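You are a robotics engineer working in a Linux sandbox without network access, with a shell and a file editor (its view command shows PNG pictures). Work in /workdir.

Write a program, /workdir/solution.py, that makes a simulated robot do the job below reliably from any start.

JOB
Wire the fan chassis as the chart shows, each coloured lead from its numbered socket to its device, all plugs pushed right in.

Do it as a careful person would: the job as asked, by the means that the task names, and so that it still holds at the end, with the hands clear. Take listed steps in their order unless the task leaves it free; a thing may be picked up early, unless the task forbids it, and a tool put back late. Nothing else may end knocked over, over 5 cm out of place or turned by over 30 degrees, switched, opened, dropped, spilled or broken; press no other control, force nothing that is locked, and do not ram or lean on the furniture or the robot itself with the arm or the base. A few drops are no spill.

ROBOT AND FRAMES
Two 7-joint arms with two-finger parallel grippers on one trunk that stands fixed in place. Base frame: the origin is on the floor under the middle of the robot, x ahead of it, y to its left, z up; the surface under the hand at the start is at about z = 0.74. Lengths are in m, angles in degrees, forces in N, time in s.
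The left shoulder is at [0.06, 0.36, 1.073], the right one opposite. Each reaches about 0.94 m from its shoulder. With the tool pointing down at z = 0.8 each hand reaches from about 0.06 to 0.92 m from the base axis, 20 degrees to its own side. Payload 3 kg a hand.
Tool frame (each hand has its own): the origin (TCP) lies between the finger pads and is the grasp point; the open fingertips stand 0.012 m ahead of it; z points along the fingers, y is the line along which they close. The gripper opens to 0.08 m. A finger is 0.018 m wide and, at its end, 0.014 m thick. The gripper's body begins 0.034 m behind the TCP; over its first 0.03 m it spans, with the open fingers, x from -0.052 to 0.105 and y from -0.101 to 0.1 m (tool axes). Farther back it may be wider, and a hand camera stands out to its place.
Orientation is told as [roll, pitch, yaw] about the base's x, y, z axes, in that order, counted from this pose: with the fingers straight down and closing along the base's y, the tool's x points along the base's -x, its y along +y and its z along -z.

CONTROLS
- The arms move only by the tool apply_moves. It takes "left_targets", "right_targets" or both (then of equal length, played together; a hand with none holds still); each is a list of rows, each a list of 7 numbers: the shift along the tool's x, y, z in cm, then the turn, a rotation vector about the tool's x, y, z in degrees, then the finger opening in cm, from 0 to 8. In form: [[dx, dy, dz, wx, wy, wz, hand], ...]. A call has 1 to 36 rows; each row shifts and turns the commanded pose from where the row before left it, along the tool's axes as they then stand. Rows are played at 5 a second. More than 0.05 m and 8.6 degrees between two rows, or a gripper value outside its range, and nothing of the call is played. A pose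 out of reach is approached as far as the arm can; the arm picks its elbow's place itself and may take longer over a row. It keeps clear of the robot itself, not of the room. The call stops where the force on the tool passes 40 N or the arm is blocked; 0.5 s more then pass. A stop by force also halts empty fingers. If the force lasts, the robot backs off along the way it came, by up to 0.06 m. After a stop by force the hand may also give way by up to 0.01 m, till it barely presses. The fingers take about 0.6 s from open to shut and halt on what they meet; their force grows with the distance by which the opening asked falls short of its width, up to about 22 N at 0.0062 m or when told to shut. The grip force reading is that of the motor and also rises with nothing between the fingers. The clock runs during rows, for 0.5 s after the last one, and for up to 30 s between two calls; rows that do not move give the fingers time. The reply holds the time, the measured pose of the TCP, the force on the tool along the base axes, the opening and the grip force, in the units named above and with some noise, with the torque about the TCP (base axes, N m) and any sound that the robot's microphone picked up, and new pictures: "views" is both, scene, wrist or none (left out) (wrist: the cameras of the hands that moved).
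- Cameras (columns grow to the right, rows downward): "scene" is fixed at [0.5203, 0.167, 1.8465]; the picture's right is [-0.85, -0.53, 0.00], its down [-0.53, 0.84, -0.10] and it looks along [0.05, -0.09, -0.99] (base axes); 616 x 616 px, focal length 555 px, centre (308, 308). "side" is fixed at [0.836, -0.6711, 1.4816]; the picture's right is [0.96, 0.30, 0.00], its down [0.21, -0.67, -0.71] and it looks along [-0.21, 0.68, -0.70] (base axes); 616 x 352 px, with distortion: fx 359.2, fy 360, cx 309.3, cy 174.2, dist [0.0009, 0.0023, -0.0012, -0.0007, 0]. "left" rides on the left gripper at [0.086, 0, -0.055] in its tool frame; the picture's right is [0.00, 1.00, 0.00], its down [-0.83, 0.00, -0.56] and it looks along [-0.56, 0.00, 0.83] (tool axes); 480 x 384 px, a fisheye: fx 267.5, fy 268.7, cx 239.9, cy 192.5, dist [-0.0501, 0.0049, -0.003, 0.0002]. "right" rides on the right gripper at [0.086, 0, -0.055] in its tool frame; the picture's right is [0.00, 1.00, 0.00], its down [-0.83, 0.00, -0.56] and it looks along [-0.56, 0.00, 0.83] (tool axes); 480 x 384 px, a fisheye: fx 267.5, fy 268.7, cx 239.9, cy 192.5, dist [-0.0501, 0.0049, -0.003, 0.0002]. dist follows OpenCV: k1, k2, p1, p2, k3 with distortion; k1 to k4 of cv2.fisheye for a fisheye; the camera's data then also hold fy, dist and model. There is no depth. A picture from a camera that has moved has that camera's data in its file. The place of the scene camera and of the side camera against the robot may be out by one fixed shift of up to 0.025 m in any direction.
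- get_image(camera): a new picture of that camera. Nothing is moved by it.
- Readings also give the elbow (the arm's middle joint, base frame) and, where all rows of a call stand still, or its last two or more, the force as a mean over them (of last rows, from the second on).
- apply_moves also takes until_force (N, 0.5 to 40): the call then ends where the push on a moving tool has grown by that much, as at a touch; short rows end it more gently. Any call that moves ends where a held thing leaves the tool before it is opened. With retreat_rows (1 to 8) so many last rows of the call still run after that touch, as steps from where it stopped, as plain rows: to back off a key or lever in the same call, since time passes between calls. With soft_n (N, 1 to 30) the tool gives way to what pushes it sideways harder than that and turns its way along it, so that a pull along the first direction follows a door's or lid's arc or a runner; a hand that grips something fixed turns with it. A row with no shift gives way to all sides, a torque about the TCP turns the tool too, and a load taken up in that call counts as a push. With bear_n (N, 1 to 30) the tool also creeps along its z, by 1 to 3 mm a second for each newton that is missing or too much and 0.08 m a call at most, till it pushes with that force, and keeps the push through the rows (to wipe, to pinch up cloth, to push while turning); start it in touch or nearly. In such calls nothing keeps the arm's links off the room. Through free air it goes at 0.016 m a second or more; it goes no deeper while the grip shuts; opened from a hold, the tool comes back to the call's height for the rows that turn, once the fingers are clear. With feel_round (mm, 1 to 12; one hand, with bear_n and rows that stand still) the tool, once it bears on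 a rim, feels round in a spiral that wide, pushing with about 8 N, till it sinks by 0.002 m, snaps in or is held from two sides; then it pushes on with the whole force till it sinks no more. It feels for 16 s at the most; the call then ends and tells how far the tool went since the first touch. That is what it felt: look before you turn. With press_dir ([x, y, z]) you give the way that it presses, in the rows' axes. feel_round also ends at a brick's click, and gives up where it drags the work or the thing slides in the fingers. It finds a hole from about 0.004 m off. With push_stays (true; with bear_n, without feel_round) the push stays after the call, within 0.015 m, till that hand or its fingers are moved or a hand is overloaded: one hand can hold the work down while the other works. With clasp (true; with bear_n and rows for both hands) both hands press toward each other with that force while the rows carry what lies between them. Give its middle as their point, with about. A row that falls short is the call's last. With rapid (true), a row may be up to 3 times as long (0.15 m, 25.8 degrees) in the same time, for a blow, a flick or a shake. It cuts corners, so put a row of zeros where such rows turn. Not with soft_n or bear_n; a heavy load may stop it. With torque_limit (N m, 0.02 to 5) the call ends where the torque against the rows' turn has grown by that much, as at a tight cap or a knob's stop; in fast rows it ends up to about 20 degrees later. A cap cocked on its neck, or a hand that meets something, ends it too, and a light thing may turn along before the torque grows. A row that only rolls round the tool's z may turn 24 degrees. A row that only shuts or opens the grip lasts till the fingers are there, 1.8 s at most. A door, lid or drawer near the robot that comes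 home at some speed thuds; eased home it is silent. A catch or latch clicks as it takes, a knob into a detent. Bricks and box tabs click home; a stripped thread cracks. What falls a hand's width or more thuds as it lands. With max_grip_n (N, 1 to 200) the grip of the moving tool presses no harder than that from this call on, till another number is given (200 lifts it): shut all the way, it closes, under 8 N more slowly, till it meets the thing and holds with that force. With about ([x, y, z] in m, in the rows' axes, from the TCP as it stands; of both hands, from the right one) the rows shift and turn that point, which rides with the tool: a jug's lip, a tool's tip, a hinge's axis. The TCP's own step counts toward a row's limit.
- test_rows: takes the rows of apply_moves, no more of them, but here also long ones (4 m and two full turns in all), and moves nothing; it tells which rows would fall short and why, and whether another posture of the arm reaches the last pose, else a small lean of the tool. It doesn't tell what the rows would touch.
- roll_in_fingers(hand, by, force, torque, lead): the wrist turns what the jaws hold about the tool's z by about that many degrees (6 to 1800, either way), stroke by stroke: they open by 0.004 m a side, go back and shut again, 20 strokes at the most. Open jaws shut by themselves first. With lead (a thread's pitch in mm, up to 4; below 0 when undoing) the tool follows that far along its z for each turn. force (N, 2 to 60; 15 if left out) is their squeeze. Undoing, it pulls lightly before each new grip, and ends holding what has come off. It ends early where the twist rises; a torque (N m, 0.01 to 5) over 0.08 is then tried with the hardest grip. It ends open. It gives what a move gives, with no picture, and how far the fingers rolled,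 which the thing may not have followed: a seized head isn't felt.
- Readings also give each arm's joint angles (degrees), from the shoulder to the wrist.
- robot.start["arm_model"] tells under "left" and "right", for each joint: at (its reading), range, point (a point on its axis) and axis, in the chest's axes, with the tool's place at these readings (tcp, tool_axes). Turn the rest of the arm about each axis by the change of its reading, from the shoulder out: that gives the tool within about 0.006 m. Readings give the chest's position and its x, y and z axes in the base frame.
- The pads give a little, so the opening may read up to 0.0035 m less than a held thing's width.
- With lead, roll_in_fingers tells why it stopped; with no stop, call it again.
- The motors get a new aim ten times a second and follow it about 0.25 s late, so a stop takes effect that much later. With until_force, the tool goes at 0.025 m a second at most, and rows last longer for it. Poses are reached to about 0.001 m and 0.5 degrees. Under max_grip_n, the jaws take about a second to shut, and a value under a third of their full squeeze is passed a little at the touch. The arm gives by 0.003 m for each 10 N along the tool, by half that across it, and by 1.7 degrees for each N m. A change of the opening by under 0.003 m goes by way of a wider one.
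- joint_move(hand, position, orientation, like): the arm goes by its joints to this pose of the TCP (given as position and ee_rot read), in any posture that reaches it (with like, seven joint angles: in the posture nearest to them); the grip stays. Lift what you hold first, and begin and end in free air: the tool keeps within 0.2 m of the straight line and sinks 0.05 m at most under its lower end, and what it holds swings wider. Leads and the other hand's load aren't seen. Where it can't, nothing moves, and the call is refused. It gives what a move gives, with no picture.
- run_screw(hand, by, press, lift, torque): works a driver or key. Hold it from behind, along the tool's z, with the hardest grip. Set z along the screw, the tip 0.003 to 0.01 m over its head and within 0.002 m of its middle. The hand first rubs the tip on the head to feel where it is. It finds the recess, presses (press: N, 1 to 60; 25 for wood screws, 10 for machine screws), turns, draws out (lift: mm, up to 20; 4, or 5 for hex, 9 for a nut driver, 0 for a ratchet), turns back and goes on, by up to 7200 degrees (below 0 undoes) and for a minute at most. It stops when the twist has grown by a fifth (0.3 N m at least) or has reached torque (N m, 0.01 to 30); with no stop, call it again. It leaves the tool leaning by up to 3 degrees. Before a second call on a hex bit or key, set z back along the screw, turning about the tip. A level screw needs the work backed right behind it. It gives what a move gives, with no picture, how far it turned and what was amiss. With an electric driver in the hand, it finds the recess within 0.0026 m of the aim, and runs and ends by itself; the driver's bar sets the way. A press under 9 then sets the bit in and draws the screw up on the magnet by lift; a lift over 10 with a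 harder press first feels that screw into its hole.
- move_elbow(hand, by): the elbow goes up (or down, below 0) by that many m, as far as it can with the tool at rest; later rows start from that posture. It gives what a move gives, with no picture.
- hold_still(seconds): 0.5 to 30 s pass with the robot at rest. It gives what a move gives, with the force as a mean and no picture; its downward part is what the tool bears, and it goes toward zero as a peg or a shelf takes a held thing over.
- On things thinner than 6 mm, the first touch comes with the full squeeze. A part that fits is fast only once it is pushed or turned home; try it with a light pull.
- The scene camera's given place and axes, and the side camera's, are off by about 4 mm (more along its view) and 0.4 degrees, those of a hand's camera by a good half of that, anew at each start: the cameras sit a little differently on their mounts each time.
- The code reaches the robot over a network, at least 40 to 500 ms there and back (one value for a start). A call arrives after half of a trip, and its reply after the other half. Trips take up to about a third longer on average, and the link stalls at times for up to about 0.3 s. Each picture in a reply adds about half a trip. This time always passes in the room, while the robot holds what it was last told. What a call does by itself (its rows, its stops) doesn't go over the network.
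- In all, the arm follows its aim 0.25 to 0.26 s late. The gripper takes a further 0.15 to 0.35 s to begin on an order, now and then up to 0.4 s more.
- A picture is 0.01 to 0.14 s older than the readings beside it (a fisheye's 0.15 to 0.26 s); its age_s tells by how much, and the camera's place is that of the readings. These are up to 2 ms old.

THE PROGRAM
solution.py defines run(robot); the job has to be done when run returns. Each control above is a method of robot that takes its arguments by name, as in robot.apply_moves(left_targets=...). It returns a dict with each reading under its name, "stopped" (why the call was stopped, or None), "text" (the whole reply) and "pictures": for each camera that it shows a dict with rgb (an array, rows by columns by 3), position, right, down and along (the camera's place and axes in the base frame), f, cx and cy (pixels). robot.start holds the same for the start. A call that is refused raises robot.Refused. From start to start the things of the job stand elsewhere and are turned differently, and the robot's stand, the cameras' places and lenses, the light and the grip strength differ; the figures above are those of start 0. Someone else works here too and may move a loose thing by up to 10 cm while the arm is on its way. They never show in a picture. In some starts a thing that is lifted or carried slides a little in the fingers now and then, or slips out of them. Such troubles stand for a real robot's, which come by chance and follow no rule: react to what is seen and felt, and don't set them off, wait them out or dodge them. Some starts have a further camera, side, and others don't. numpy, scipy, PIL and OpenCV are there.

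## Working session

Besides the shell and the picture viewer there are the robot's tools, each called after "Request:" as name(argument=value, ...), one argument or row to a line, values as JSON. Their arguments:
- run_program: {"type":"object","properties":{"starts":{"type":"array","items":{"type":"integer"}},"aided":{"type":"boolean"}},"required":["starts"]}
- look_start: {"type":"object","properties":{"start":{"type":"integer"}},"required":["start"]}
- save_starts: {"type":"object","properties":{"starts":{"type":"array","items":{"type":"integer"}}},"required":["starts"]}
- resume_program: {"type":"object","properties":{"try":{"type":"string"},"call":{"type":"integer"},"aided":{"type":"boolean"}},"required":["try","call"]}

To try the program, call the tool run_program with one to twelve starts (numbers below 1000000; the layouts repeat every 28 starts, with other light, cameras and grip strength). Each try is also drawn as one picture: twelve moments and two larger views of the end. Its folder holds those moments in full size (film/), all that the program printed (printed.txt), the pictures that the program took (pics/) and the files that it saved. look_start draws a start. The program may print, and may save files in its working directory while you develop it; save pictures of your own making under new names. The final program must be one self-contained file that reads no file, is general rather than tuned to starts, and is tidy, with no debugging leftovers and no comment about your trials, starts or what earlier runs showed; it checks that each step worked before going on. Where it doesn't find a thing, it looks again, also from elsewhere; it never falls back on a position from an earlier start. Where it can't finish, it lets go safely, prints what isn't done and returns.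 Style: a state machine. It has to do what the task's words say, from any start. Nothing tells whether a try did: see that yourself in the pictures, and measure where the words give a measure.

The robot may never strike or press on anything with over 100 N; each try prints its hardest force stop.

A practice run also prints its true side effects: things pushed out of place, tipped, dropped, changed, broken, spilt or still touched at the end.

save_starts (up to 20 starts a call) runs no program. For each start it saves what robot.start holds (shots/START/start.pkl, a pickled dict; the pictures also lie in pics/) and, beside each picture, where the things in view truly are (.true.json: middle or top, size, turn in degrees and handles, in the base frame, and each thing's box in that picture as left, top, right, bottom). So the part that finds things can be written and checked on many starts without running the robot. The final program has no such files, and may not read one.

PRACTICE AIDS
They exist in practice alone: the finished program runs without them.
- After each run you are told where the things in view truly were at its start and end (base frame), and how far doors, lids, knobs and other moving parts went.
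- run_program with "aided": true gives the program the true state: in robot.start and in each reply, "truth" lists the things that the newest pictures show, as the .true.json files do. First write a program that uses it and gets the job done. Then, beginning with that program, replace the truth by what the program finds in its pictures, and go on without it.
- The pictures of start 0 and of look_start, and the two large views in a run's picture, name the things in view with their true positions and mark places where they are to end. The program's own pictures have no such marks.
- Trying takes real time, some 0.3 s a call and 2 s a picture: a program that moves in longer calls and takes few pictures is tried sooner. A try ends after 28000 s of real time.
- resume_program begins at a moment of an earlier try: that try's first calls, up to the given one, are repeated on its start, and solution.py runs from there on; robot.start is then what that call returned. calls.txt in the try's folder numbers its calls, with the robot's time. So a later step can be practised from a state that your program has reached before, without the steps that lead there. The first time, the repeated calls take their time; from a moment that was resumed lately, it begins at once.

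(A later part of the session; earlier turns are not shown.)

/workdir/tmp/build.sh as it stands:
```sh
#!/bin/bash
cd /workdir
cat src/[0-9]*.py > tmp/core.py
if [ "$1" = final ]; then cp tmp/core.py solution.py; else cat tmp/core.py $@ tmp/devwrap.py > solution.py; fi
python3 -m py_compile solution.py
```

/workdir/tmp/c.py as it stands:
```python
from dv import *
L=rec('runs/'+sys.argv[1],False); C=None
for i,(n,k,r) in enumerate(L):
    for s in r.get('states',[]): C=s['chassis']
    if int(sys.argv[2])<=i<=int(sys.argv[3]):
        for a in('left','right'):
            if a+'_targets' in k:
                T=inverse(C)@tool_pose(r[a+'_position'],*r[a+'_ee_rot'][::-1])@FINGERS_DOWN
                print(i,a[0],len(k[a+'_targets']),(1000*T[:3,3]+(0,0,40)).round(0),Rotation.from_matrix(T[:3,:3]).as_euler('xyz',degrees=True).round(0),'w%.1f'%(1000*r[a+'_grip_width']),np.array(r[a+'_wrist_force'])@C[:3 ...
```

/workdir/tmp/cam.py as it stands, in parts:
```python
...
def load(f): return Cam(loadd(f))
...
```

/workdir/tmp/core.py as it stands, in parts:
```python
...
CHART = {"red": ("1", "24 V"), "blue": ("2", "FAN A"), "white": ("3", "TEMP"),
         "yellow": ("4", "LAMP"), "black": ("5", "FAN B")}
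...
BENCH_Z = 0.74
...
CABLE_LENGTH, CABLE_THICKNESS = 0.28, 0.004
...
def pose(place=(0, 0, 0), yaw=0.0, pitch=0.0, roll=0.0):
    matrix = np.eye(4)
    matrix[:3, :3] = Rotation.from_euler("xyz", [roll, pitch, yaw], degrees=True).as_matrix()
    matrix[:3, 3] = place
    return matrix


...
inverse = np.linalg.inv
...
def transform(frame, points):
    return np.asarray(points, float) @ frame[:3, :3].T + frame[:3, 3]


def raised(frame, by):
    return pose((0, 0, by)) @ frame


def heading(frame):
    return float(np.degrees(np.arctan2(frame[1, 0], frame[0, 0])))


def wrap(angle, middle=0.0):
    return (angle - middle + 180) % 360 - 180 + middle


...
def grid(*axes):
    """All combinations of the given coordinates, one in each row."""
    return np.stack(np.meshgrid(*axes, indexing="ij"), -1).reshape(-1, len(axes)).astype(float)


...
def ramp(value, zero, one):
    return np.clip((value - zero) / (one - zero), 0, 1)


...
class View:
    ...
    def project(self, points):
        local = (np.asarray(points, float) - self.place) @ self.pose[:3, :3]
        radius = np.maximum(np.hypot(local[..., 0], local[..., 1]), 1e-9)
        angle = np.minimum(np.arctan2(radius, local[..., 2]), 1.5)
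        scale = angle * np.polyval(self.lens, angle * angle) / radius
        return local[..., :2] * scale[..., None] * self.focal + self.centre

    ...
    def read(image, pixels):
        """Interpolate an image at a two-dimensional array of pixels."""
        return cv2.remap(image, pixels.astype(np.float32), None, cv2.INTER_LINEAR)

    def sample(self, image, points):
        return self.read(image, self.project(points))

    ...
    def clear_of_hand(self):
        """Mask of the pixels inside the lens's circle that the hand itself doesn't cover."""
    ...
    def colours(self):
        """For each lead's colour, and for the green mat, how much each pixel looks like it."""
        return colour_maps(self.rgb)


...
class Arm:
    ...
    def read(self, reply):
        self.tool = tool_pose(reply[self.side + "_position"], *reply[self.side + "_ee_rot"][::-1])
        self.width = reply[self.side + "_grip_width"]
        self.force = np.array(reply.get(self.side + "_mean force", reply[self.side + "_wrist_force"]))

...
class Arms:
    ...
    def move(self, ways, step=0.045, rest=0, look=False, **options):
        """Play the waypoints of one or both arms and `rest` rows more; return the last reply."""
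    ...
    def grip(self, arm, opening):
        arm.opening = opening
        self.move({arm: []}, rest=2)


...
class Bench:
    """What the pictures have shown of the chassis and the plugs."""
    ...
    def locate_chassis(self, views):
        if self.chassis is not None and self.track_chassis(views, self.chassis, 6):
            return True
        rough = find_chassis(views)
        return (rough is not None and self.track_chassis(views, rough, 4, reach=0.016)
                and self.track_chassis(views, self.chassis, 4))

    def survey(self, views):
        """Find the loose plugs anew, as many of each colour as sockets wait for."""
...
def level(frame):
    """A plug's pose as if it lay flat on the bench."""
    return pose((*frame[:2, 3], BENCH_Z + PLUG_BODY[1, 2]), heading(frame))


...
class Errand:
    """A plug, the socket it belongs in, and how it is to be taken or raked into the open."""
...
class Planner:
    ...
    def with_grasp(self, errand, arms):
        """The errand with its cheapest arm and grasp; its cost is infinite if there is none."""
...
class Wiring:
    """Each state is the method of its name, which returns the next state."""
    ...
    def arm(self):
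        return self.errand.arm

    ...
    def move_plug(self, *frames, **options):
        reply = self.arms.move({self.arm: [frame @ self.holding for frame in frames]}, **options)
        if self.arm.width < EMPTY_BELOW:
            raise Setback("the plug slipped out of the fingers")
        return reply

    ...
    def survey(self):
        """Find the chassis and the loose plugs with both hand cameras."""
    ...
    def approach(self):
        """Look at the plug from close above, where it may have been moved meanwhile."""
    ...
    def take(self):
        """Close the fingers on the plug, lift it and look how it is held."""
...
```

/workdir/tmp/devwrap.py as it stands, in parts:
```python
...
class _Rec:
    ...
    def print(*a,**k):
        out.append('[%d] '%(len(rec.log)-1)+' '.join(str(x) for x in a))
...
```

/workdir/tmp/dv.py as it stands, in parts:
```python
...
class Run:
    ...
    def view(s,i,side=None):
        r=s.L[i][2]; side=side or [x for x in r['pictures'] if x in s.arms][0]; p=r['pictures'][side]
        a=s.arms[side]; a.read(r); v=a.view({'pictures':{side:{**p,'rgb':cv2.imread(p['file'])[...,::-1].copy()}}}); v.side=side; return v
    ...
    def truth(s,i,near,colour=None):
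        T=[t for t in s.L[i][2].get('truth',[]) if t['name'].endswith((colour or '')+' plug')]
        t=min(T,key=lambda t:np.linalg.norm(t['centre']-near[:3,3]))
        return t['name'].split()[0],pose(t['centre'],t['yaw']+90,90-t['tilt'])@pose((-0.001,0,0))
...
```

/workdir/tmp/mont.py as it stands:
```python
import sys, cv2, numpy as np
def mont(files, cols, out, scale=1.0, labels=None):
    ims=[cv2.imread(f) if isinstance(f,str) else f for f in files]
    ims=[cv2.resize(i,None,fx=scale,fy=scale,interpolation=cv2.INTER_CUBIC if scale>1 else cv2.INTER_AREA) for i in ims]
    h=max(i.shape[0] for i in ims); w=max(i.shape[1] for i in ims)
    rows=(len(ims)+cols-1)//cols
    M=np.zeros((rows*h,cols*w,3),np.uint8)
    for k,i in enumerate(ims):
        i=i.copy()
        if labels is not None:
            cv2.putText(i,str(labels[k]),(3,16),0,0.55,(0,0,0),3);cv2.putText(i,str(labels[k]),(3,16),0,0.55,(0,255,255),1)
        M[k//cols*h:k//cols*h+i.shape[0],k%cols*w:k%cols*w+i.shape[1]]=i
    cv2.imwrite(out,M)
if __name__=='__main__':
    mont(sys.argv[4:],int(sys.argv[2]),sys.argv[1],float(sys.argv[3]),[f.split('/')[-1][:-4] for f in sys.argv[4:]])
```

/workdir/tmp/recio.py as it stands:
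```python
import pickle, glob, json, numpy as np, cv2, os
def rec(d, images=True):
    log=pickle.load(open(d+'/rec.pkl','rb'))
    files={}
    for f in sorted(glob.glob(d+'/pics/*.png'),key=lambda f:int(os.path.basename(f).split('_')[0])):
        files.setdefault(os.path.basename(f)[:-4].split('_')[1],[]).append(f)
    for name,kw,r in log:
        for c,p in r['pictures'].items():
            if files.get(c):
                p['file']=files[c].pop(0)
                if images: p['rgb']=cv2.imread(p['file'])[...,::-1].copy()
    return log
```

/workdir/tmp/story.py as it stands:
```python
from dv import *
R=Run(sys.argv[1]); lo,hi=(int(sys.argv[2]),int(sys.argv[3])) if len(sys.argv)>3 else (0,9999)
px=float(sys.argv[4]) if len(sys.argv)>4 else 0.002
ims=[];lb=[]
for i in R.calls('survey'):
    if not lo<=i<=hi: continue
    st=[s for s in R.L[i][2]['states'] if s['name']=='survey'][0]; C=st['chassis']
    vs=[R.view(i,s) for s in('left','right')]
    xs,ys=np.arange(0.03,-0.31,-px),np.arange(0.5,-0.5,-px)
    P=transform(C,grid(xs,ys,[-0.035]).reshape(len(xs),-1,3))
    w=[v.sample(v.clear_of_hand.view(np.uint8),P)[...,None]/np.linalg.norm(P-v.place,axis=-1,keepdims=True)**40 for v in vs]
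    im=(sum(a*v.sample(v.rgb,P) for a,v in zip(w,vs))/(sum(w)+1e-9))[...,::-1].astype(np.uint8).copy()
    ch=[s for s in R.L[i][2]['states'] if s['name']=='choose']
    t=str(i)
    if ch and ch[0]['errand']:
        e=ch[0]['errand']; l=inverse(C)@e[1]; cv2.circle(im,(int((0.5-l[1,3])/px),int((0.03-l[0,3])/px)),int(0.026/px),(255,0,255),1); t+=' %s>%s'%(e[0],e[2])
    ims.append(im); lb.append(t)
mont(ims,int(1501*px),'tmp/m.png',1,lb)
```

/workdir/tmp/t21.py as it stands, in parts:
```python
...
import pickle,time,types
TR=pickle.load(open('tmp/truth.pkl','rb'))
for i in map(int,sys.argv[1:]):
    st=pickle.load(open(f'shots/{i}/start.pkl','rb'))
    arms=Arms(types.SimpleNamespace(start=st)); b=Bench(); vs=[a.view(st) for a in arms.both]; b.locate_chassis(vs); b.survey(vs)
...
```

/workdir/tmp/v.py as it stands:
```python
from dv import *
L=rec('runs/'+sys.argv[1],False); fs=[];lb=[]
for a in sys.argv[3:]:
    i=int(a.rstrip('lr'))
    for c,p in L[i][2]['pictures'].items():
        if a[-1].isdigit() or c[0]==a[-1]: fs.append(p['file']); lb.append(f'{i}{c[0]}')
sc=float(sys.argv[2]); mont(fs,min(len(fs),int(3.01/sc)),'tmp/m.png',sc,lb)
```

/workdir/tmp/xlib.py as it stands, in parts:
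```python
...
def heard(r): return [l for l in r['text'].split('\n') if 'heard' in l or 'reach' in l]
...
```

View /workdir/tmp/m.png

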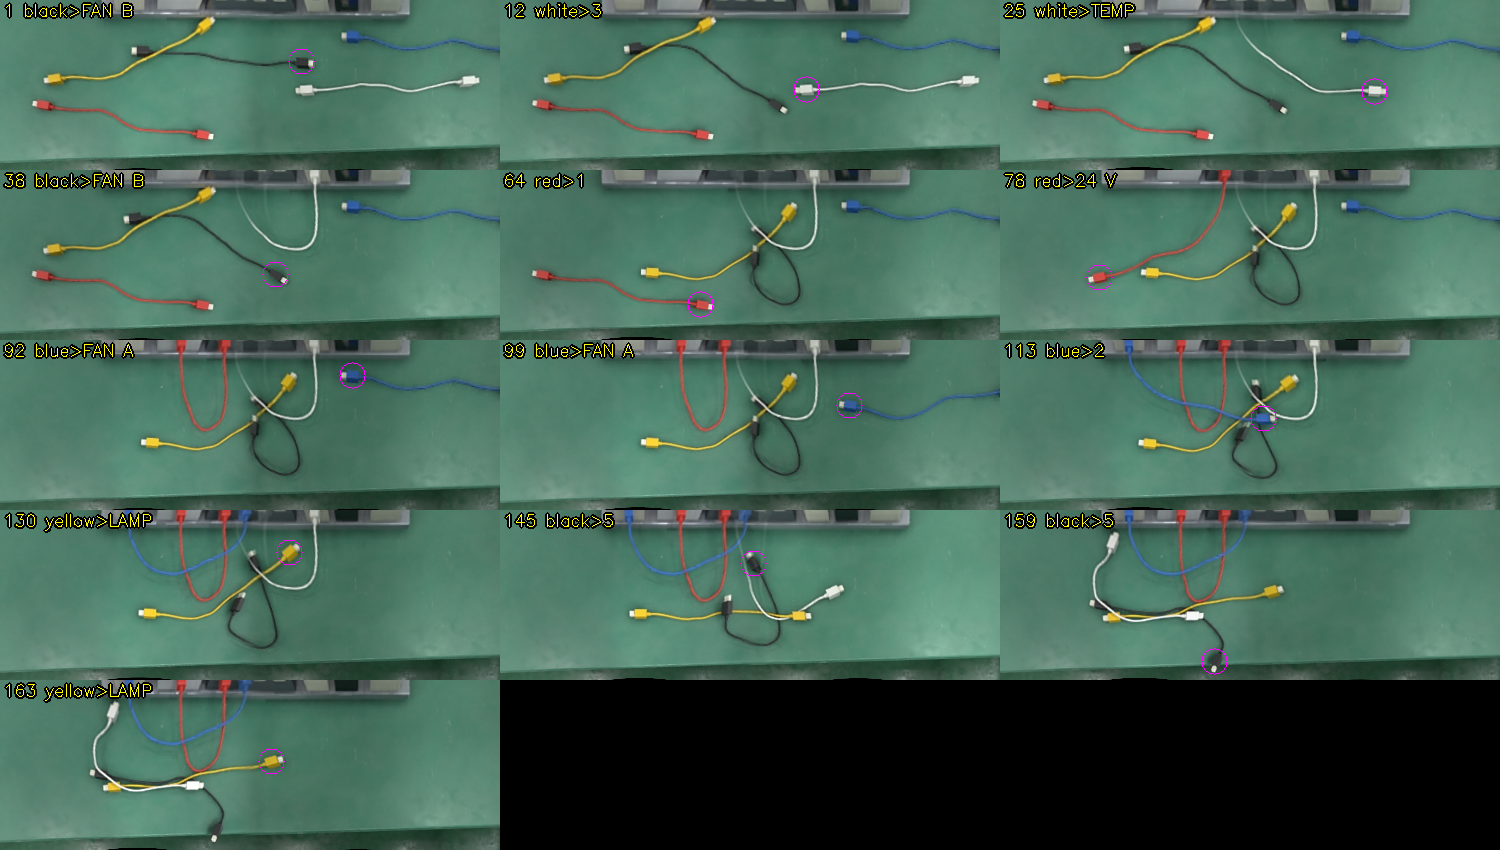

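```bash
cd /workdir && python3 tmp/story.py 015_start4 0 176 && cp tmp/m.png tmp/m2.png && python3 tmp/story.py 015_start5 0 160
```

```text
(no output)
```

View /workdir/tmp/m2.png

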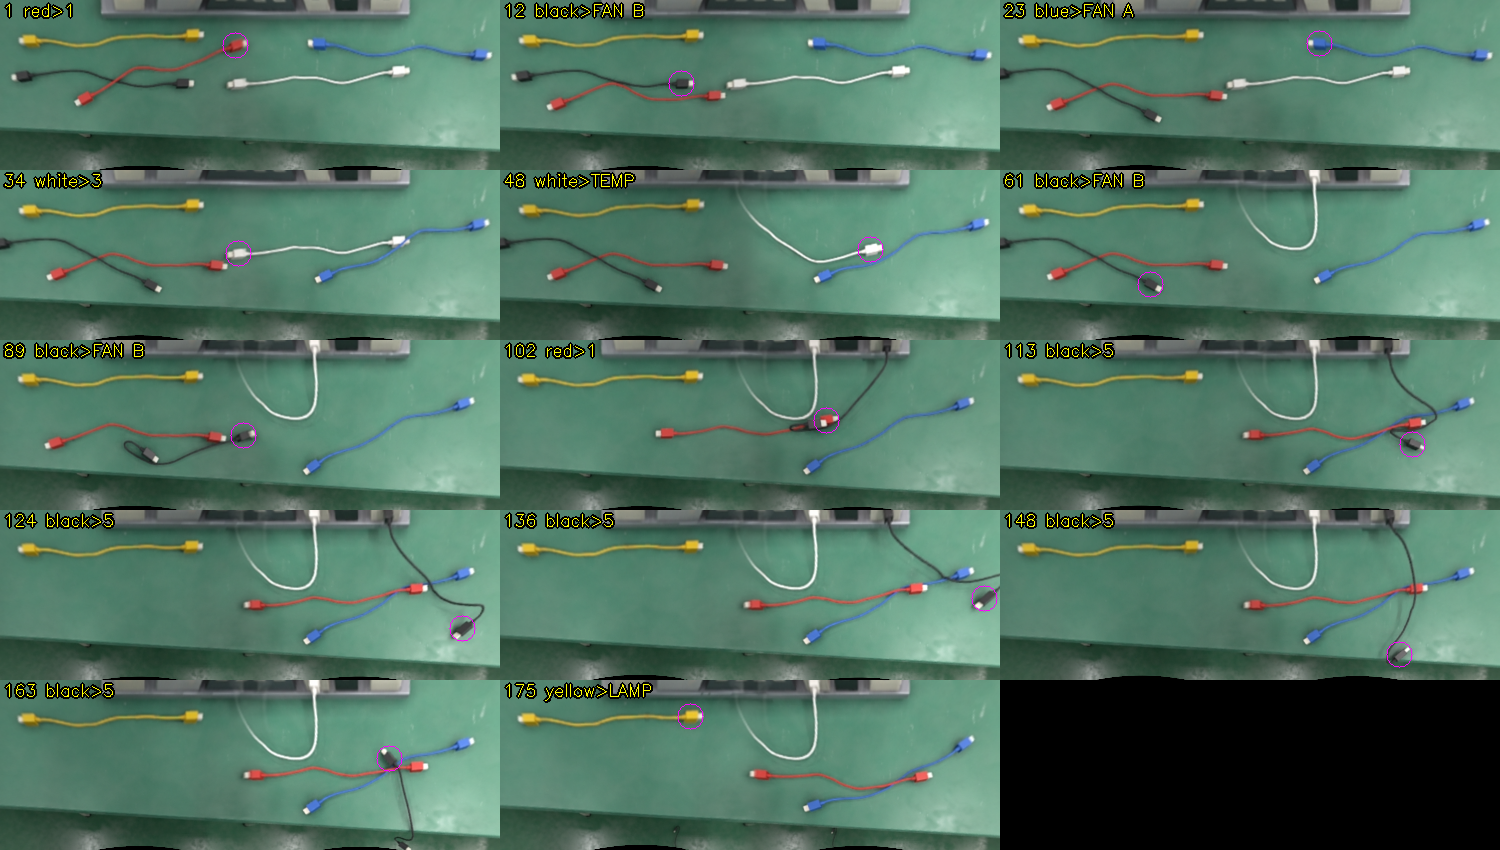

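View /workdir/tmp/m.png

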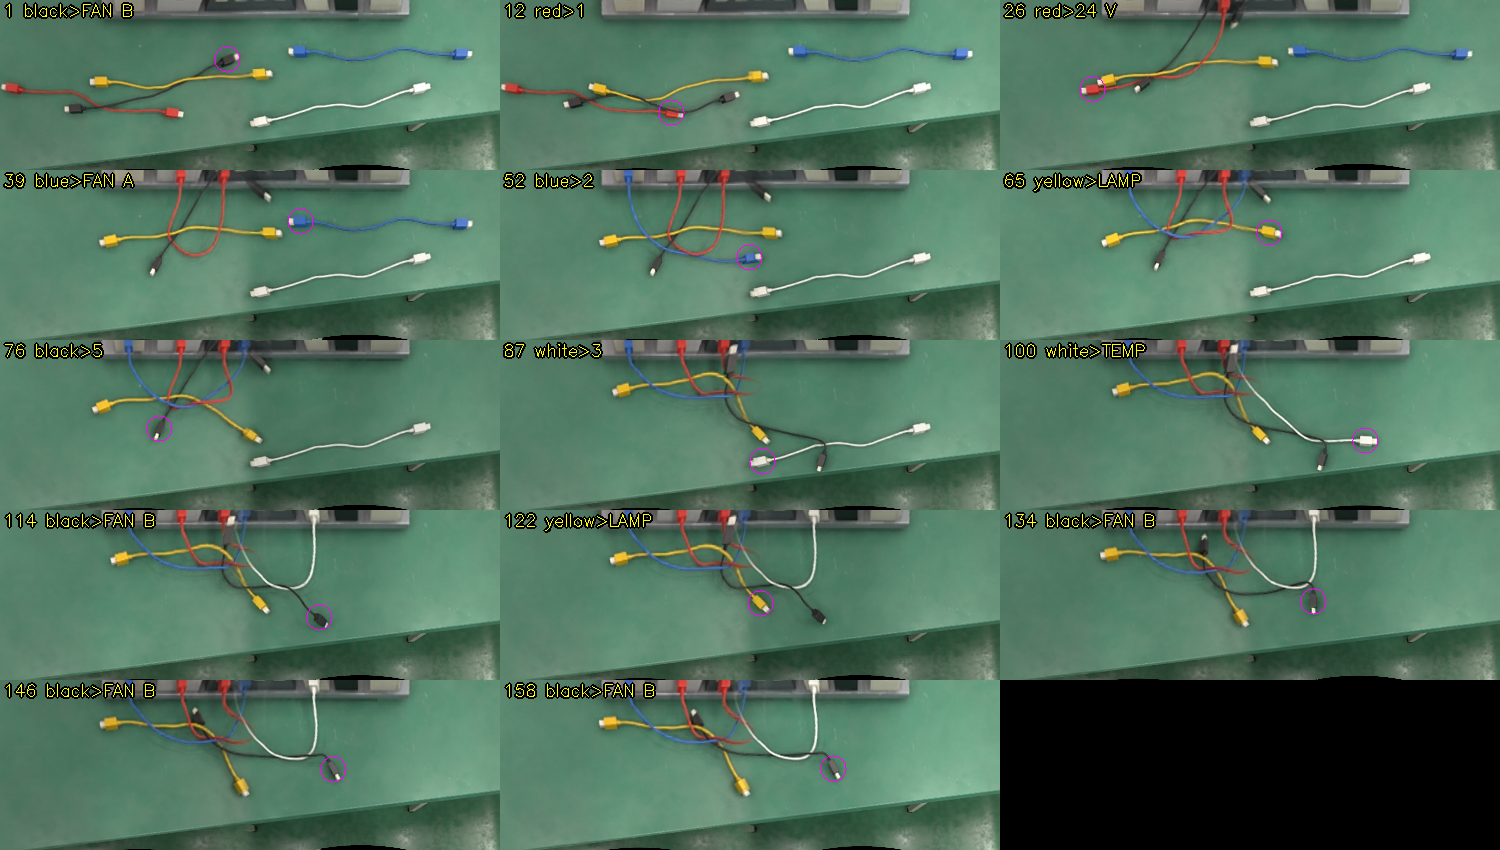

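```bash
cd /workdir && cat > tmp/t30.py <<'EOF'
from dv import *
import pickle
CH=pickle.load(open('tmp/ch.pkl','rb')); ims=[];lb=[]
px=0.007
for n in range(28):
    st=pickle.load(open(f'shots/{n}/start.pkl','rb'))
    xs,ys=np.arange(1.25,0.3,-px),np.arange(1.05,-1.05,-px)
    P=grid(xs,ys,[BENCH_Z]).reshape(len(xs),-1,3)
    im=np.zeros((*P.shape[:2],3),np.float32)
    for c in('side','scene'):
        p=st['pictures'].get(c)
        if p is None: continue
        l=(P-p['position'])@np.column_stack([p['right'],p['down'],p['along']])
        uv=l[...,:2]/l[...,2:]*p['f']+(p['cx'],p['cy'])
        a=cv2.remap(np.float32(p['rgb']),uv.astype(np.float32),None,cv2.INTER_LINEAR); m=(a.sum(2)>0)&(l[...,2]>0); im[m]=a[m]
    for s in('left','right'):
        v=Arm(s,st).view(st); m=(v.sample(v.clear_of_hand.view(np.uint8),P)>0)&((P[...,1]>0.05)==(s=='left')); im[m]=v.sample(v.rgb,P)[m]
    ims.append(im[...,::-1].astype(np.uint8).copy()); lb.append(n)
mont(ims,5,'tmp/m.png',1,lb)
EOF
python3 tmp/t30.py; python3 tmp/c.py 015_start2 92 98; python3 tmp/c.py 015_start2 177 181;  python3 tmp/c.py 015_start4 232 238
```

```text
92 r 4 [-56. -72.  52.] [ -0. -10.  -1.] w14.5 [0.8 0.1 0.5]  right
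93 r 5 [-27. -73.  50.] [ 0. -2.  0.] w14.5 [ 0.  -0.9  0. ] 
94 r 19 [-18. -72.  52.] [ 0. -3.  0.] w13.9 [0.3 0.2 1.9] stopped in row 9 (right hand): the force on the tool changed by as muc
95 r 10 [-14. -72.  52.] [ 0. -2.  0.] w13.9 [0.6 0.6 3.6] stopped in row 10 (right hand): the force on the tool changed by as mu
96 r 11 [-15. -72.  52.] [-0. -3.  0.] w13.9 [-0.3 -0.9  3.3] stopped in row 10 (right hand): the force on the tool changed by as mu
97 r 7 [-14. -71.  52.] [-0. -3.  0.] w13.9 [-1.1 -1.   3.2] stopped in row 6 (right hand): the force on the tool changed by as muc
98 r 2 [-14. -73.  50.] [-0. -2.  0.] w23.5 [ 0.3 -0.2  0.3] 
177 l 6 [-20. -72.  48.] [-0. -8. -0.] w24.2 [-0.3 -0.1  0.1] 
178 l 2 [-20. -72.  48.] [-0. -8. -0.] w14.5 [0.5 1.3 0.8] 
179 l 2 [-20. -72.  49.] [-0. -8. -0.] w23.4 [ 0.8 -0.4  0.4] 
180 l 3 [-21. -72. 119.] [ 0. -8. -0.] w23.4 [-0.1 -0.1  0. ] 
181 l 11 [-209.  219.  249.] [-0. -8.  0.] w79.7 [-0.4  0.   0.4] 
181 r 11 [-212. -220.  251.] [-0. -8. -0.] w79.9 [ 0.7 -1.5 -0.8] 
232 l 4 [-53.  72.  51.] [ -0. -12.   0.] w14.0 [ 0.1 -0.3  0.2]  left
233 l 5 [-27.  72.  52.] [ -0. -12.   0.] w14.0 [-0.7  0.1  0. ] 
234 l 20 [-12.  72.  51.] [  0. -11.   0.] w14.0 [-0.8 -1.1  0.3] stopped in row 16 (left hand): the force on the tool changed by as muc
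235 l 11 [-12.  72.  51.] [ -0. -11.   0.] w14.0 [-0.8  1.1  1.4] stopped in row 7 (left hand): the force on the tool changed by as much
236 l 10 [-12.  72.  51.] [ -0. -12.   0.] w14.0 [-0.6 -0.2 -0.2] stopped in row 4 (left hand): the force on the tool changed by as much
237 l 7 [-12.  72.  51.] [ -0. -11.   0.] w14.0 [-1.3 -0.4 -1.4] stopped in row 6 (left hand): the force on the tool changed by as much
238 l 2 [-12.  72.  51.] [ -0. -12.   0.] w23.3 [-0.5 -0.3  0.4] 
```

View /workdir/tmp/m.png

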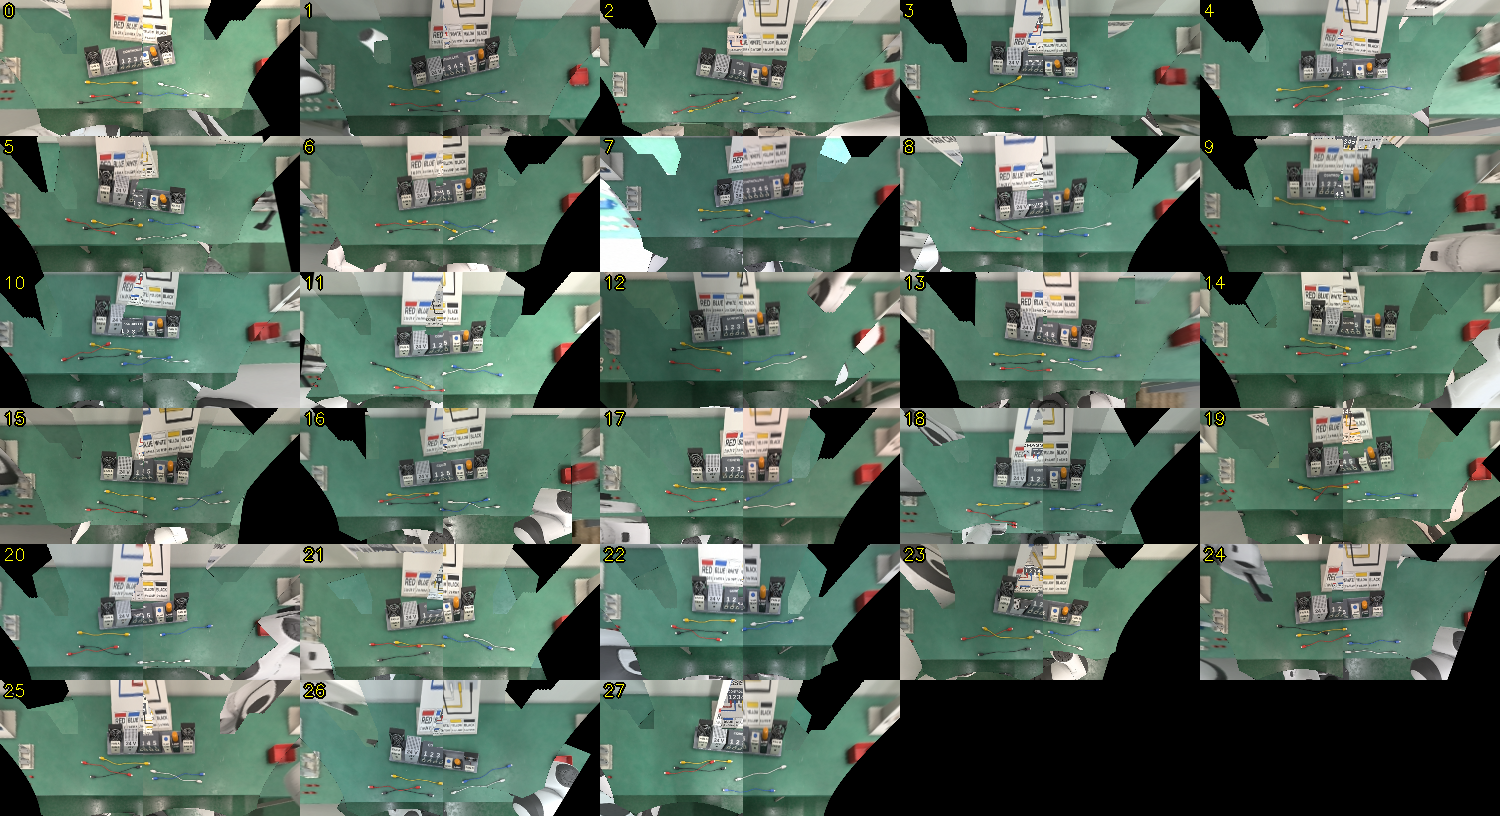

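```bash
cd /workdir && cp -r src tmp/src_v2 && cat > tmp/x1.py <<'EOF'

def run(robot):
    s=Wiring(robot); A=s.arms; B=s.bench
    B.locate_chassis([arm.view(robot.start) for arm in A.both])
    def tr(r,c,tag,frame):
        T=[t for t in r.get('truth',[]) if t['name']==c+' plug']
        print(tag,*['(%s) yaw %.0f tilt %.0f h %.0f'%(','.join('%.0f'%x for x in 1000*transform(inverse(frame),t['centre'])),wrap(t.get('yaw',0)+90-heading(frame)),t['tilt'],1000*(t['foot_top_z'][1]-t['foot_top_z'][0])) for t in T],dict(A.heard)); A.heard.clear()
    jobs=[('red',0,0,pose((0.52,0.66,0.746),180),0.03),('white',1,0,pose((0.52,-0.52,0.746),180),0.045),('yellow',0,1,pose((0.52,0.76,0.746),180),0.045),('blue',1,1,pose((0.57,-0.05,0.746),90),0.02),('red',0,0,pose((0.55,0.15,0.746),-90),0.03)]
    for colour,ai,far,goal,step in jobs:
        s.survey(); arm=A.both[ai]
        P=sorted([p for p in B.loose if p.colour==colour],key=lambda p:np.hypot(p.pose[1,3]-0.1,2*(p.pose[0,3]-0.5)))
        print(colour,[(np.round(p.pose[:2,3],3),round(p.score,2)) for p in P])
        if not P: continue
        plug=P[far]
        s.errand=s.planner.with_grasp(Errand(plug,CHART[colour][0],True),[arm])
        s.approach(); s.take()
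        base=level(s.held)
        s.move_plug(*[base@pose((x,0,z)) for x,z in((-0.09,0.19),(-0.22,0.30),(-0.22,0.37))],step=step)
        for k in range(2):
            r=A.move({arm:[]},rest=1+k,views='both'); tr(r,colour,' hang',s.held)
        s.move_plug(goal@pose((-0.29,0,0.37)),step=step)
        r=A.move({arm:[]},rest=1,views='both'); tr(r,colour,' hang2',s.held)
        r=s.move_plug(*[goal@pose((x,0,z)) for x,z in((-0.28,0.31),(-0.19,0.26),(-0.09,0.18),(-0.02,0.08),(0,0.014))],step=step,views='both'); tr(r,colour,' low',goal)
        s.move_plug(goal,step=0.003,until_force=4); A.grip(arm,0.05)
        r=A.move({arm:[raised(arm.tool,0.2)]},views='both'); tr(r,colour,' laid',goal)
    s.survey()
EOF
tmp/build.sh tmp/x1.py
```

```text
(no output)
```

Request:
run_program(
  starts=[3,4],
  aided=true,
)

```text
start 3: the program ran to its end; ended at 299 s after 93 calls; force stops 0; side effects: none; picture: runs/016_start3/film.png
truly, at the start (base frame, m): red lead middle [0.521, 0.391, 0.743]; red plug middle [0.556, 0.548, 0.746], turned -13.0 degrees; red plug middle [0.485, 0.234, 0.746], turned 167.0 degrees; blue lead middle [0.655, -0.232, 0.743]; blue plug middle [0.673, -0.072, 0.746], turned -7.0 degrees; blue plug middle [0.636, -0.392, 0.746], turned 173.0 degrees; white lead middle [0.573, -0.138, 0.743]; white plug middle [0.569, 0.023, 0.746], turned 1.0 degrees; white plug middle [0.576, -0.299, 0.746], turned -179.0 degrees; yellow lead middle [0.636, 0.367, 0.746]; yellow plug middle [0.607, 0.523, 0.746], turned 7.0 degrees; yellow plug middle [0.703, 0.222, 0.746], turned -145.0 degrees; black lead middle [0.64, 0.188, 0.743]; black plug middle [0.657, 0.348, 0.746], turned -5.0 degrees; black plug middle [0.624, 0.028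, 0.746], turned 174.0 degrees
truly, at the end (base frame, m): red lead middle [0.551, 0.31, 0.744]; red plug middle [0.558, 0.471, 0.746], turned -5.0 degrees; red plug middle [0.55, 0.15, 0.747], turned 179.0 degrees; blue lead middle [0.569, -0.208, 0.744]; blue plug middle [0.57, -0.369, 0.746], turned -178.0 degrees; blue plug middle [0.57, -0.048, 0.747], turned 0.0 degrees; white lead middle [0.685, -0.517, 0.744]; white plug middle [0.524, -0.519, 0.747], turned 87.0 degrees; white plug middle [0.844, -0.502, 0.746], turned -82.0 degrees; yellow lead middle [0.669, 0.785, 0.744]; yellow plug middle [0.517, 0.761, 0.747], turned 104.0 degrees; yellow plug middle [0.794, 0.726, 0.746], turned -145.0 degrees; black lead middle [0.64, 0.188, 0.743]; black plug middle [0.657, 0.348, 0.746], turned -5.0 degrees; black plug middle [0.624, 0.028, 0.746], turned 174.0 degrees; fan chassis middle [0.777, 0.118, 0.787], turned -92.0 degrees
[89]  low (-322,8,0) yaw 175 tilt 90 h 12 (-2,1,18) yaw -1 tilt 89 h 13 {}
[92]  laid (-321,8,0) yaw 175 tilt 90 h 12 (0,0,1) yaw -1 tilt 84 h 16 {}

start 4: the program ran to its end; ended at 287 s after 93 calls; force stops 0; side effects: none; picture: runs/016_start4/film.png
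truly, at the start (base frame, m): red lead middle [0.576, 0.236, 0.744]; red plug middle [0.51, 0.381, 0.746], turned 30.0 degrees; red plug middle [0.629, 0.085, 0.746], turned -160.0 degrees; blue lead middle [0.637, -0.241, 0.743]; blue plug middle [0.641, -0.08, 0.746], turned -1.0 degrees; blue plug middle [0.633, -0.402, 0.746], turned 179.0 degrees; white lead middle [0.573, -0.082, 0.743]; white plug middle [0.552, 0.078, 0.746], turned 7.0 degrees; white plug middle [0.593, -0.241, 0.746], turned -173.0 degrees; yellow lead middle [0.632, 0.333, 0.743]; yellow plug middle [0.62, 0.494, 0.746], turned 5.0 degrees; yellow plug middle [0.645, 0.173, 0.746], turned -176.0 degrees; black lead middle [0.555, 0.347, 0.743]; black plug middle [0.549, 0.506, 0.746], turned 11.0 degrees; black plug middle [0.549, 0.188, 0.746], turned -177.0 degrees; fan chassis middle [0.747, 0.052, 0.787], turned -87.0 degrees
truly, at the end (base frame, m): red lead middle [0.556, 0.311, 0.748]; red plug middle [0.563, 0.472, 0.749], turned -3.0 degrees; red plug middle [0.551, 0.151, 0.749], turned -178.0 degrees; blue lead middle [0.567, -0.21, 0.744]; blue plug middle [0.567, -0.371, 0.746], turned -178.0 degrees; blue plug middle [0.57, -0.05, 0.747], turned 0.0 degrees; white lead middle [0.679, -0.512, 0.744]; white plug middle [0.518, -0.518, 0.747], turned 90.0 degrees; white plug middle [0.84, -0.503, 0.746], turned -88.0 degrees; yellow lead middle [0.673, 0.779, 0.744]; yellow plug middle [0.519, 0.763, 0.747], turned 100.0 degrees; yellow plug middle [0.798, 0.718, 0.746], turned -145.0 degrees; black lead middle [0.554, 0.347, 0.743]; black plug middle [0.55, 0.506, 0.746], turned 8.0 degrees; black plug middle [0.548, 0.187, 0.746], turned -178.0 degrees; fan chassis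 middle [0.747, 0.052, 0.787], turned -87.0 degrees
[89]  low (-322,6,7) yaw 178 tilt 94 h 15 (-1,1,16) yaw -1 tilt 88 h 13 {}
[92]  laid (-322,13,3) yaw 177 tilt 88 h 19 (-1,1,3) yaw 2 tilt 78 h 23 {}
```

```bash
cd /workdir && cat runs/016*/log.txt | cut -c1-150
```

```text
[1] red [(array([0.486, 0.235]), 1.88), (array([0.556, 0.545]), 1.98)]
[9]  hang (-63,-3,-283) yaw -174 tilt 5 h 43 (2,0,0) yaw -0 tilt 90 h 12 {}
[10]  hang (-66,-3,-283) yaw -174 tilt 4 h 43 (2,0,0) yaw -0 tilt 90 h 12 {}
[12]  hang2 (-72,-5,-283) yaw -174 tilt 3 h 43 (2,0,-1) yaw -0 tilt 90 h 13 {}
[13]  low (-288,27,86) yaw -155 tilt 3 h 43 (-219,55,368) yaw 19 tilt 90 h 13 {}
[20]  laid (-320,30,0) yaw 170 tilt 90 h 12 (0,-2,1) yaw -3 tilt 84 h 16 {}
[21] white [(array([0.569, 0.021]), 1.8), (array([ 0.575, -0.3  ]), 1.77)]
[29]  hang (-0,0,0) yaw -0 tilt 91 h 12 (-61,-2,-281) yaw -175 tilt 6 h 44 {}
[30]  hang (-0,0,1) yaw -0 tilt 91 h 12 (-69,-2,-281) yaw -176 tilt 4 h 44 {}
[32]  hang2 (0,-0,0) yaw 0 tilt 90 h 12 (-59,-7,-283) yaw -175 tilt 5 h 43 {}
[33]  low (-255,-41,366) yaw -12 tilt 90 h 12 (-318,-38,83) yaw 173 tilt 4 h 43 {}
[40]  laid (-4,-1,1) yaw -3 tilt 84 h 17 (-324,-18,0) yaw -172 tilt 90 h 12 {}
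[41] yellow [(array([0.702, 0.222]), 1.96), (array([0.607, 0.521]), 1.88)]
[49]  hang (2,-0,0) yaw 0 tilt 90 h 12 (-43,52,-276) yaw 168 tilt 12 h 45 {}
[50]  hang (2,-0,0) yaw 0 tilt 90 h 12 (-75,30,-279) yaw 171 tilt 3 h 43 {}
[52]  hang2 (2,0,0) yaw 1 tilt 90 h 12 (-101,22,-276) yaw 175 tilt 6 h 44 {}
[53]  low (-235,140,368) yaw 83 tilt 90 h 13 (-258,54,88) yaw -102 tilt 2 h 42 {}
[60]  laid (3,-1,1) yaw 14 tilt 83 h 17 (-274,34,0) yaw 125 tilt 90 h 12 {}
[61] blue [(array([ 0.672, -0.074]), 1.87), (array([ 0.635, -0.391]), 1.9)]
[69]  hang (-67,5,-283) yaw 175 tilt 4 h 43 (2,0,0) yaw 0 tilt 90 h 12 {}
[70]  hang (-68,5,-283) yaw 175 tilt 4 h 43 (2,0,0) yaw 0 tilt 90 h 12 {}
[72]  hang2 (-40,6,-285) yaw 171 tilt 8 h 44 (1,0,0) yaw -1 tilt 90 h 12 {}
[73]  low (-319,-0,0) yaw -178 tilt 90 h 12 (2,-1,15) yaw 0 tilt 91 h 12 {}
[76]  laid (-319,-0,0) yaw -178 tilt 90 h 12 (2,0,1) yaw 0 tilt 83 h 17 {}
[77] red [(array([0.521, 0.661]), 1.8), (array([0.837, 0.63 ]), 1.85)]
[85]  hang (-140,16,-261) yaw 177 tilt 10 h 44 (-0,0,1) yaw -0 tilt 89 h 13 {}
[86]  hang (-140,16,-261) yaw 177 tilt 10 h 44 (-0,0,1) yaw -0 tilt 89 h 13 {}
[88]  hang2 (-73,-4,-282) yaw -174 tilt 4 h 44 (-0,-0,0) yaw -1 tilt 89 h 13 {}
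[89]  low (-322,8,0) yaw 175 tilt 90 h 12 (-2,1,18) yaw -1 tilt 89 h 13 {}
[92]  laid (-321,8,0) yaw 175 tilt 90 h 12 (0,0,1) yaw -1 tilt 84 h 16 {}
[1] red [(array([0.629, 0.086]), 1.92), (array([0.512, 0.38 ]), 2.0)]
[9]  hang (-86,-4,-279) yaw 172 tilt 2 h 43 (1,-0,-0) yaw -1 tilt 90 h 15 {}
[10]  hang (-78,-3,-281) yaw 173 tilt 2 h 42 (1,-0,-0) yaw -1 tilt 90 h 15 {}
[12]  hang2 (-51,-1,-284) yaw 175 tilt 7 h 44 (2,-0,-0) yaw -1 tilt 90 h 14 {}
[13]  low (-285,58,85) yaw -160 tilt 5 h 44 (-228,86,369) yaw 25 tilt 90 h 15 {}
[20]  laid (-318,59,0) yaw 164 tilt 90 h 12 (-2,2,1) yaw -3 tilt 84 h 16 {}
[21] white [(array([0.554, 0.076]), 1.7), (array([ 0.593, -0.242]), 1.74)]
[29]  hang (1,0,1) yaw -0 tilt 90 h 12 (-57,-3,-281) yaw -176 tilt 6 h 43 {}
[30]  hang (1,0,1) yaw -0 tilt 90 h 12 (-65,-3,-281) yaw -176 tilt 4 h 44 {}
[32]  hang2 (1,0,0) yaw -1 tilt 90 h 12 (-51,-17,-283) yaw -174 tilt 6 h 43 {}
[33]  low (-263,-34,349) yaw -7 tilt 89 h 12 (-345,-10,69) yaw 175 tilt 6 h 43 {}
[40]  laid (2,-2,1) yaw 0 tilt 84 h 16 (-320,-17,0) yaw -178 tilt 90 h 12 {}
[41] yellow [(array([0.646, 0.174]), 1.92), (array([0.621, 0.493]), 1.89)]
[49]  hang (1,-0,0) yaw 0 tilt 90 h 12 (-61,3,-280) yaw 175 tilt 6 h 43 {}
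[50]  hang (1,-0,0) yaw 0 tilt 90 h 12 (-68,2,-280) yaw 175 tilt 4 h 43 {}
[52]  hang2 (1,-1,1) yaw 1 tilt 90 h 12 (-88,4,-278) yaw 177 tilt 2 h 43 {}
[53]  low (-239,148,368) yaw 82 tilt 89 h 13 (-254,69,87) yaw -102 tilt 1 h 42 {}
[60]  laid (1,-3,1) yaw 10 tilt 83 h 17 (-278,42,0) yaw 125 tilt 90 h 12 {}
[61] blue [(array([ 0.642, -0.083]), 1.95), (array([ 0.632, -0.401]), 1.99)]
[69]  hang (-93,4,-279) yaw 175 tilt 4 h 43 (1,-0,1) yaw -0 tilt 90 h 12 {}
[70]  hang (-86,4,-280) yaw 175 tilt 3 h 42 (1,-0,1) yaw -0 tilt 90 h 12 {}
[72]  hang2 (-32,1,-283) yaw 171 tilt 11 h 45 (0,1,1) yaw -1 tilt 90 h 12 {}
[73]  low (-322,3,0) yaw -177 tilt 90 h 12 (0,0,15) yaw -1 tilt 90 h 12 {}
[76]  laid (-321,3,0) yaw -178 tilt 90 h 12 (0,0,1) yaw 0 tilt 83 h 17 {}
[77] red [(array([0.524, 0.661]), 1.74)]
[85]  hang (-136,40,-263) yaw 170 tilt 19 h 46 (0,-0,1) yaw -1 tilt 89 h 13 {}
[86]  hang (-136,40,-263) yaw 170 tilt 19 h 46 (0,-0,1) yaw -1 tilt 89 h 13 {}
[88]  hang2 (-69,15,-282) yaw -180 tilt 7 h 44 (-0,0,1) yaw -1 tilt 89 h 13 {}
[89]  low (-322,6,7) yaw 178 tilt 94 h 15 (-1,1,16) yaw -1 tilt 88 h 13 {}
[92]  laid (-322,13,3) yaw 177 tilt 88 h 19 (-1,1,3) yaw 2 tilt 78 h 23 {}
```

```bash
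cd /workdir && python3 tmp/v.py 016_start3 0.75 85 && python3 tmp/c.py 016_start3 82 88 && python3 - <<'EOF'
import sys; sys.path.insert(0,'tmp')
from dv import *
L=rec('runs/016_start3',False)
print(L[0][2]['arm_model']['left']['range'],L[0][2]['arm_model']['right']['range'])
for i in (11,13,14,15,16,17,83,84): print(i,len(L[i][1]['left_targets']),L[i][2]['left_position'],L[i][2]['left_ee_rot'],L[i][2]['left_joint angles'],[l[:200] for l in L[i][2]['text'].split('\n') if 'reach' in l])
EOF
```

```text
Traceback (most recent call last):
ValueError: not enough values to unpack (expected 2, got 0)

During handling of the above exception, another exception occurred:

Traceback (most recent call last):
  File "/workdir/tmp/c.py", line 8, in <module>
    T=inverse(C)@tool_pose(r[a+'_position'],*r[a+'_ee_rot'][::-1])@FINGERS_DOWN
      ~~~~~~~^^^
numpy.linalg.LinAlgError: 0-dimensional array given. Array must be at least two-dimensional
```

View /workdir/tmp/m.png

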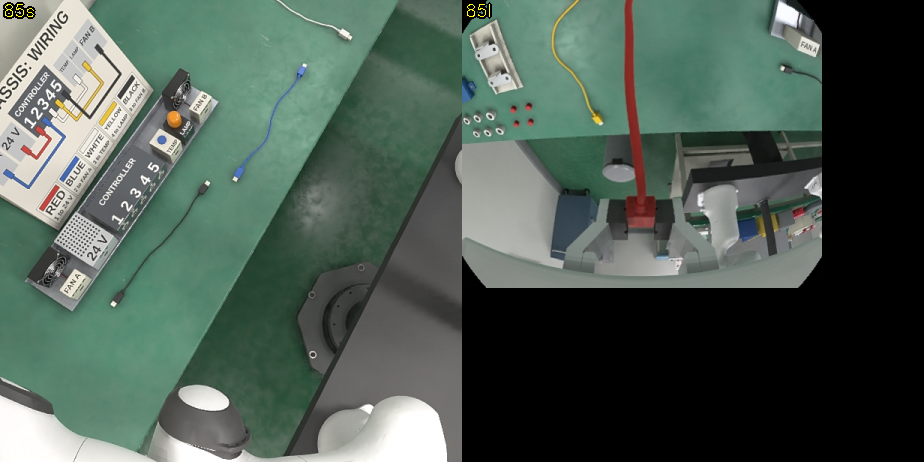

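```bash
cd /workdir && cat > tmp/t31.py <<'EOF'
from dv import *
import pickle,types,time
from scipy import sparse
from scipy.sparse.csgraph import dijkstra
from scipy.spatial import KDTree
TR=pickle.load(open('tmp/truth.pkl','rb'))
MAP_PIXEL=0.0015
class BenchMap:
    def __init__(self,views,near,far):
        xs,ys=np.arange(near,far,MAP_PIXEL),np.arange(-0.95,0.95,MAP_PIXEL)
        self.points=grid(xs,ys,[BENCH_Z+CABLE_THICKNESS]).reshape(len(xs),len(ys),3)
        self.colours={name:np.zeros((len(xs),len(ys)),np.float32) for name in (*CHART,'mat')}
        nearest=np.full((len(xs),len(ys)),np.inf); self.rgb=np.zeros((len(xs),len(ys),3))
        for view in views:
            pixels,distances=view.project(self.points),np.linalg.norm(self.points-view.place,axis=2)
            better=(view.read(view.clear_of_hand.view(np.uint8),pixels)>0)&(distances<nearest)
            nearest[better]=distances[better]
            for name,image in self.colours.items(): image[better]=view.read(view.colours[name],pixels)[better]
            self.rgb[better]=view.read(view.rgb,pixels)[better]
    def cells(self,places):
        cells=np.rint((np.asarray(places)[...,:2]-self.points[0,0,:2])/MAP_PIXEL).astype(int)
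        return tuple(np.clip(cells,0,np.subtract(self.points.shape[:2],1)).T)
    def trace(self,colour,start,end):
        near=np.linalg.norm(self.points-start,axis=2)+np.linalg.norm(self.points-end,axis=2)<max(0.36,np.linalg.norm(start-end)+0.02)
        toll=cv2.GaussianBlur(6-5*self.colours[colour]+15*self.colours['mat'],(0,0),0.7)[near]
        pts=self.points[near]; tree=KDTree(pts)
        a,b=tree.query_pairs(1.5*MAP_PIXEL,output_type='ndarray').T
        graph=sparse.coo_array(((toll[a]+toll[b])*np.linalg.norm(pts[a]-pts[b],axis=1),(a,b)),(len(pts),)*2)
        first,last=tree.query([start,end])[1]
        before=dijkstra(graph,False,first,True)[1]; path=[last]
        while before[path[-1]]>=0: path.append(before[path[-1]])
        return pts[path]
ims=[];lb=[]
for n in sys.argv[1:]:
    if '_' in n:
        R=Run(n); vs=[R.view(1,s) for s in('left','right')]; i=int(n.split('start')[1])%28
    else:
        i=int(n); st=pickle.load(open(f'shots/{i}/start.pkl','rb')); vs=[Arm(s,st).view(st) for s in('left','right')]
    b=Bench(); b.locate_chassis(vs); b.survey(vs); t=time.time()
    M=BenchMap(vs,b.edge,b.chassis[0,3]+0.25); t1=time.time()
    paths={c:M.trace(c,*[np.array(t['centre']) for t in TR[i] if t['name']==c+' plug']) for c in CHART if len([t for t in TR[i] if t['name']==c+' plug'])==2}
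    H={t['name'].split()[0]:1000*(t['foot_top_z'][1]-0.74) for t in TR[i] if t['name'].endswith('lead')}
    s=''
    for a,c in itertools.combinations(paths,2):
        g=[]
        for p,q in((a,c),(c,a)):
            d=KDTree(paths[q]).query(paths[p])[0]; cl=M.cells(paths[p][d<0.005])
            g.append(np.sum(ramp(M.colours[p][cl],0.6,0.2)*ramp(M.colours[q][cl],0.2,0.6)))
        if d.min()<0.005:
            s+=' %s(%.0f) %.1f / %s(%.0f) %.1f |'%(a[:3],H.get(a,0),g[0],c[:3],H.get(c,0),g[1])
            ci,cj=M.cells(paths[c][d.argmin()]); im=np.pad(M.rgb,((40,40),(40,40),(0,0)))[ci+22:ci+58,cj+5:cj+75][::-1,::-1,::-1].astype(np.uint8); ims.append(im); lb.append('%s %s on top'%(n[-6:],(a if g[0]<g[1] else c) if max(g)>0.5 else '-'))
    print(n,s)
print(t1-t,time.time()-t1)
mont(ims,7,'tmp/m.png',3,lb)
EOF
python3 tmp/t31.py $(seq 0 27) 015_start{1,2,3,4,5,7}
python3 - <<'EOF'
import sys; sys.path.insert(0,'tmp')
from dv import *
L=rec('runs/016_start3',False)
print(L[0][2]['arm_model']['left']['range'][6],L[0][2]['arm_model']['right']['range'][6])
for i in (20,21,41,61,77,79,92,93): print(i,[(t['name'][:3],t['tilt']) for t in L[i][2]['truth'] if t['name'].endswith('plug')])
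EOF
```

```text
[-209.0, 119.0] [-209.0, 119.0]
20 [('red', 90), ('red', 84), ('blu', 90), ('blu', 90), ('whi', 90), ('whi', 90), ('yel', 90), ('yel', 88), ('bla', 90), ('bla', 90)]
21 [('red', 90), ('red', 84), ('blu', 90), ('blu', 90), ('whi', 90), ('whi', 90), ('yel', 90), ('yel', 88), ('bla', 90), ('bla', 90)]
41 [('red', 90), ('red', 84), ('blu', 90), ('blu', 90), ('whi', 84), ('whi', 90), ('yel', 90), ('yel', 88), ('bla', 90), ('bla', 90)]
61 [('red', 90), ('red', 84), ('blu', 90), ('blu', 90), ('whi', 84), ('whi', 90), ('yel', 83), ('yel', 90), ('bla', 90), ('bla', 90)]
77 [('red', 90), ('red', 84), ('blu', 90), ('blu', 83), ('whi', 84), ('whi', 90), ('yel', 83), ('yel', 90), ('bla', 90), ('bla', 90)]
79 [('red', 90), ('red', 84), ('blu', 90), ('blu', 83), ('whi', 84), ('whi', 90), ('yel', 83), ('yel', 90), ('bla', 90), ('bla', 90)]
92 [('red', 90), ('red', 84), ('blu', 90), ('blu', 83), ('whi', 84), ('whi', 90), ('yel', 83), ('yel', 90), ('bla', 90), ('bla', 90)]
93 [('red', 90), ('red', 84), ('blu', 90), ('blu', 83), ('whi', 84), ('whi', 90), ('yel', 83), ('yel', 90), ('bla', 90), ('bla', 90)]Traceback (most recent call last):
  File "/workdir/tmp/t31.py", line 42, in <module>
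    H={t['name'].split()[0]:1000*(t['foot_top_z'][1]-0.74) for t in TR[i] if t['name'].endswith('lead')}
                                  ~^^^^^^^^^^^^^^
KeyError: 'foot_top_z'
```

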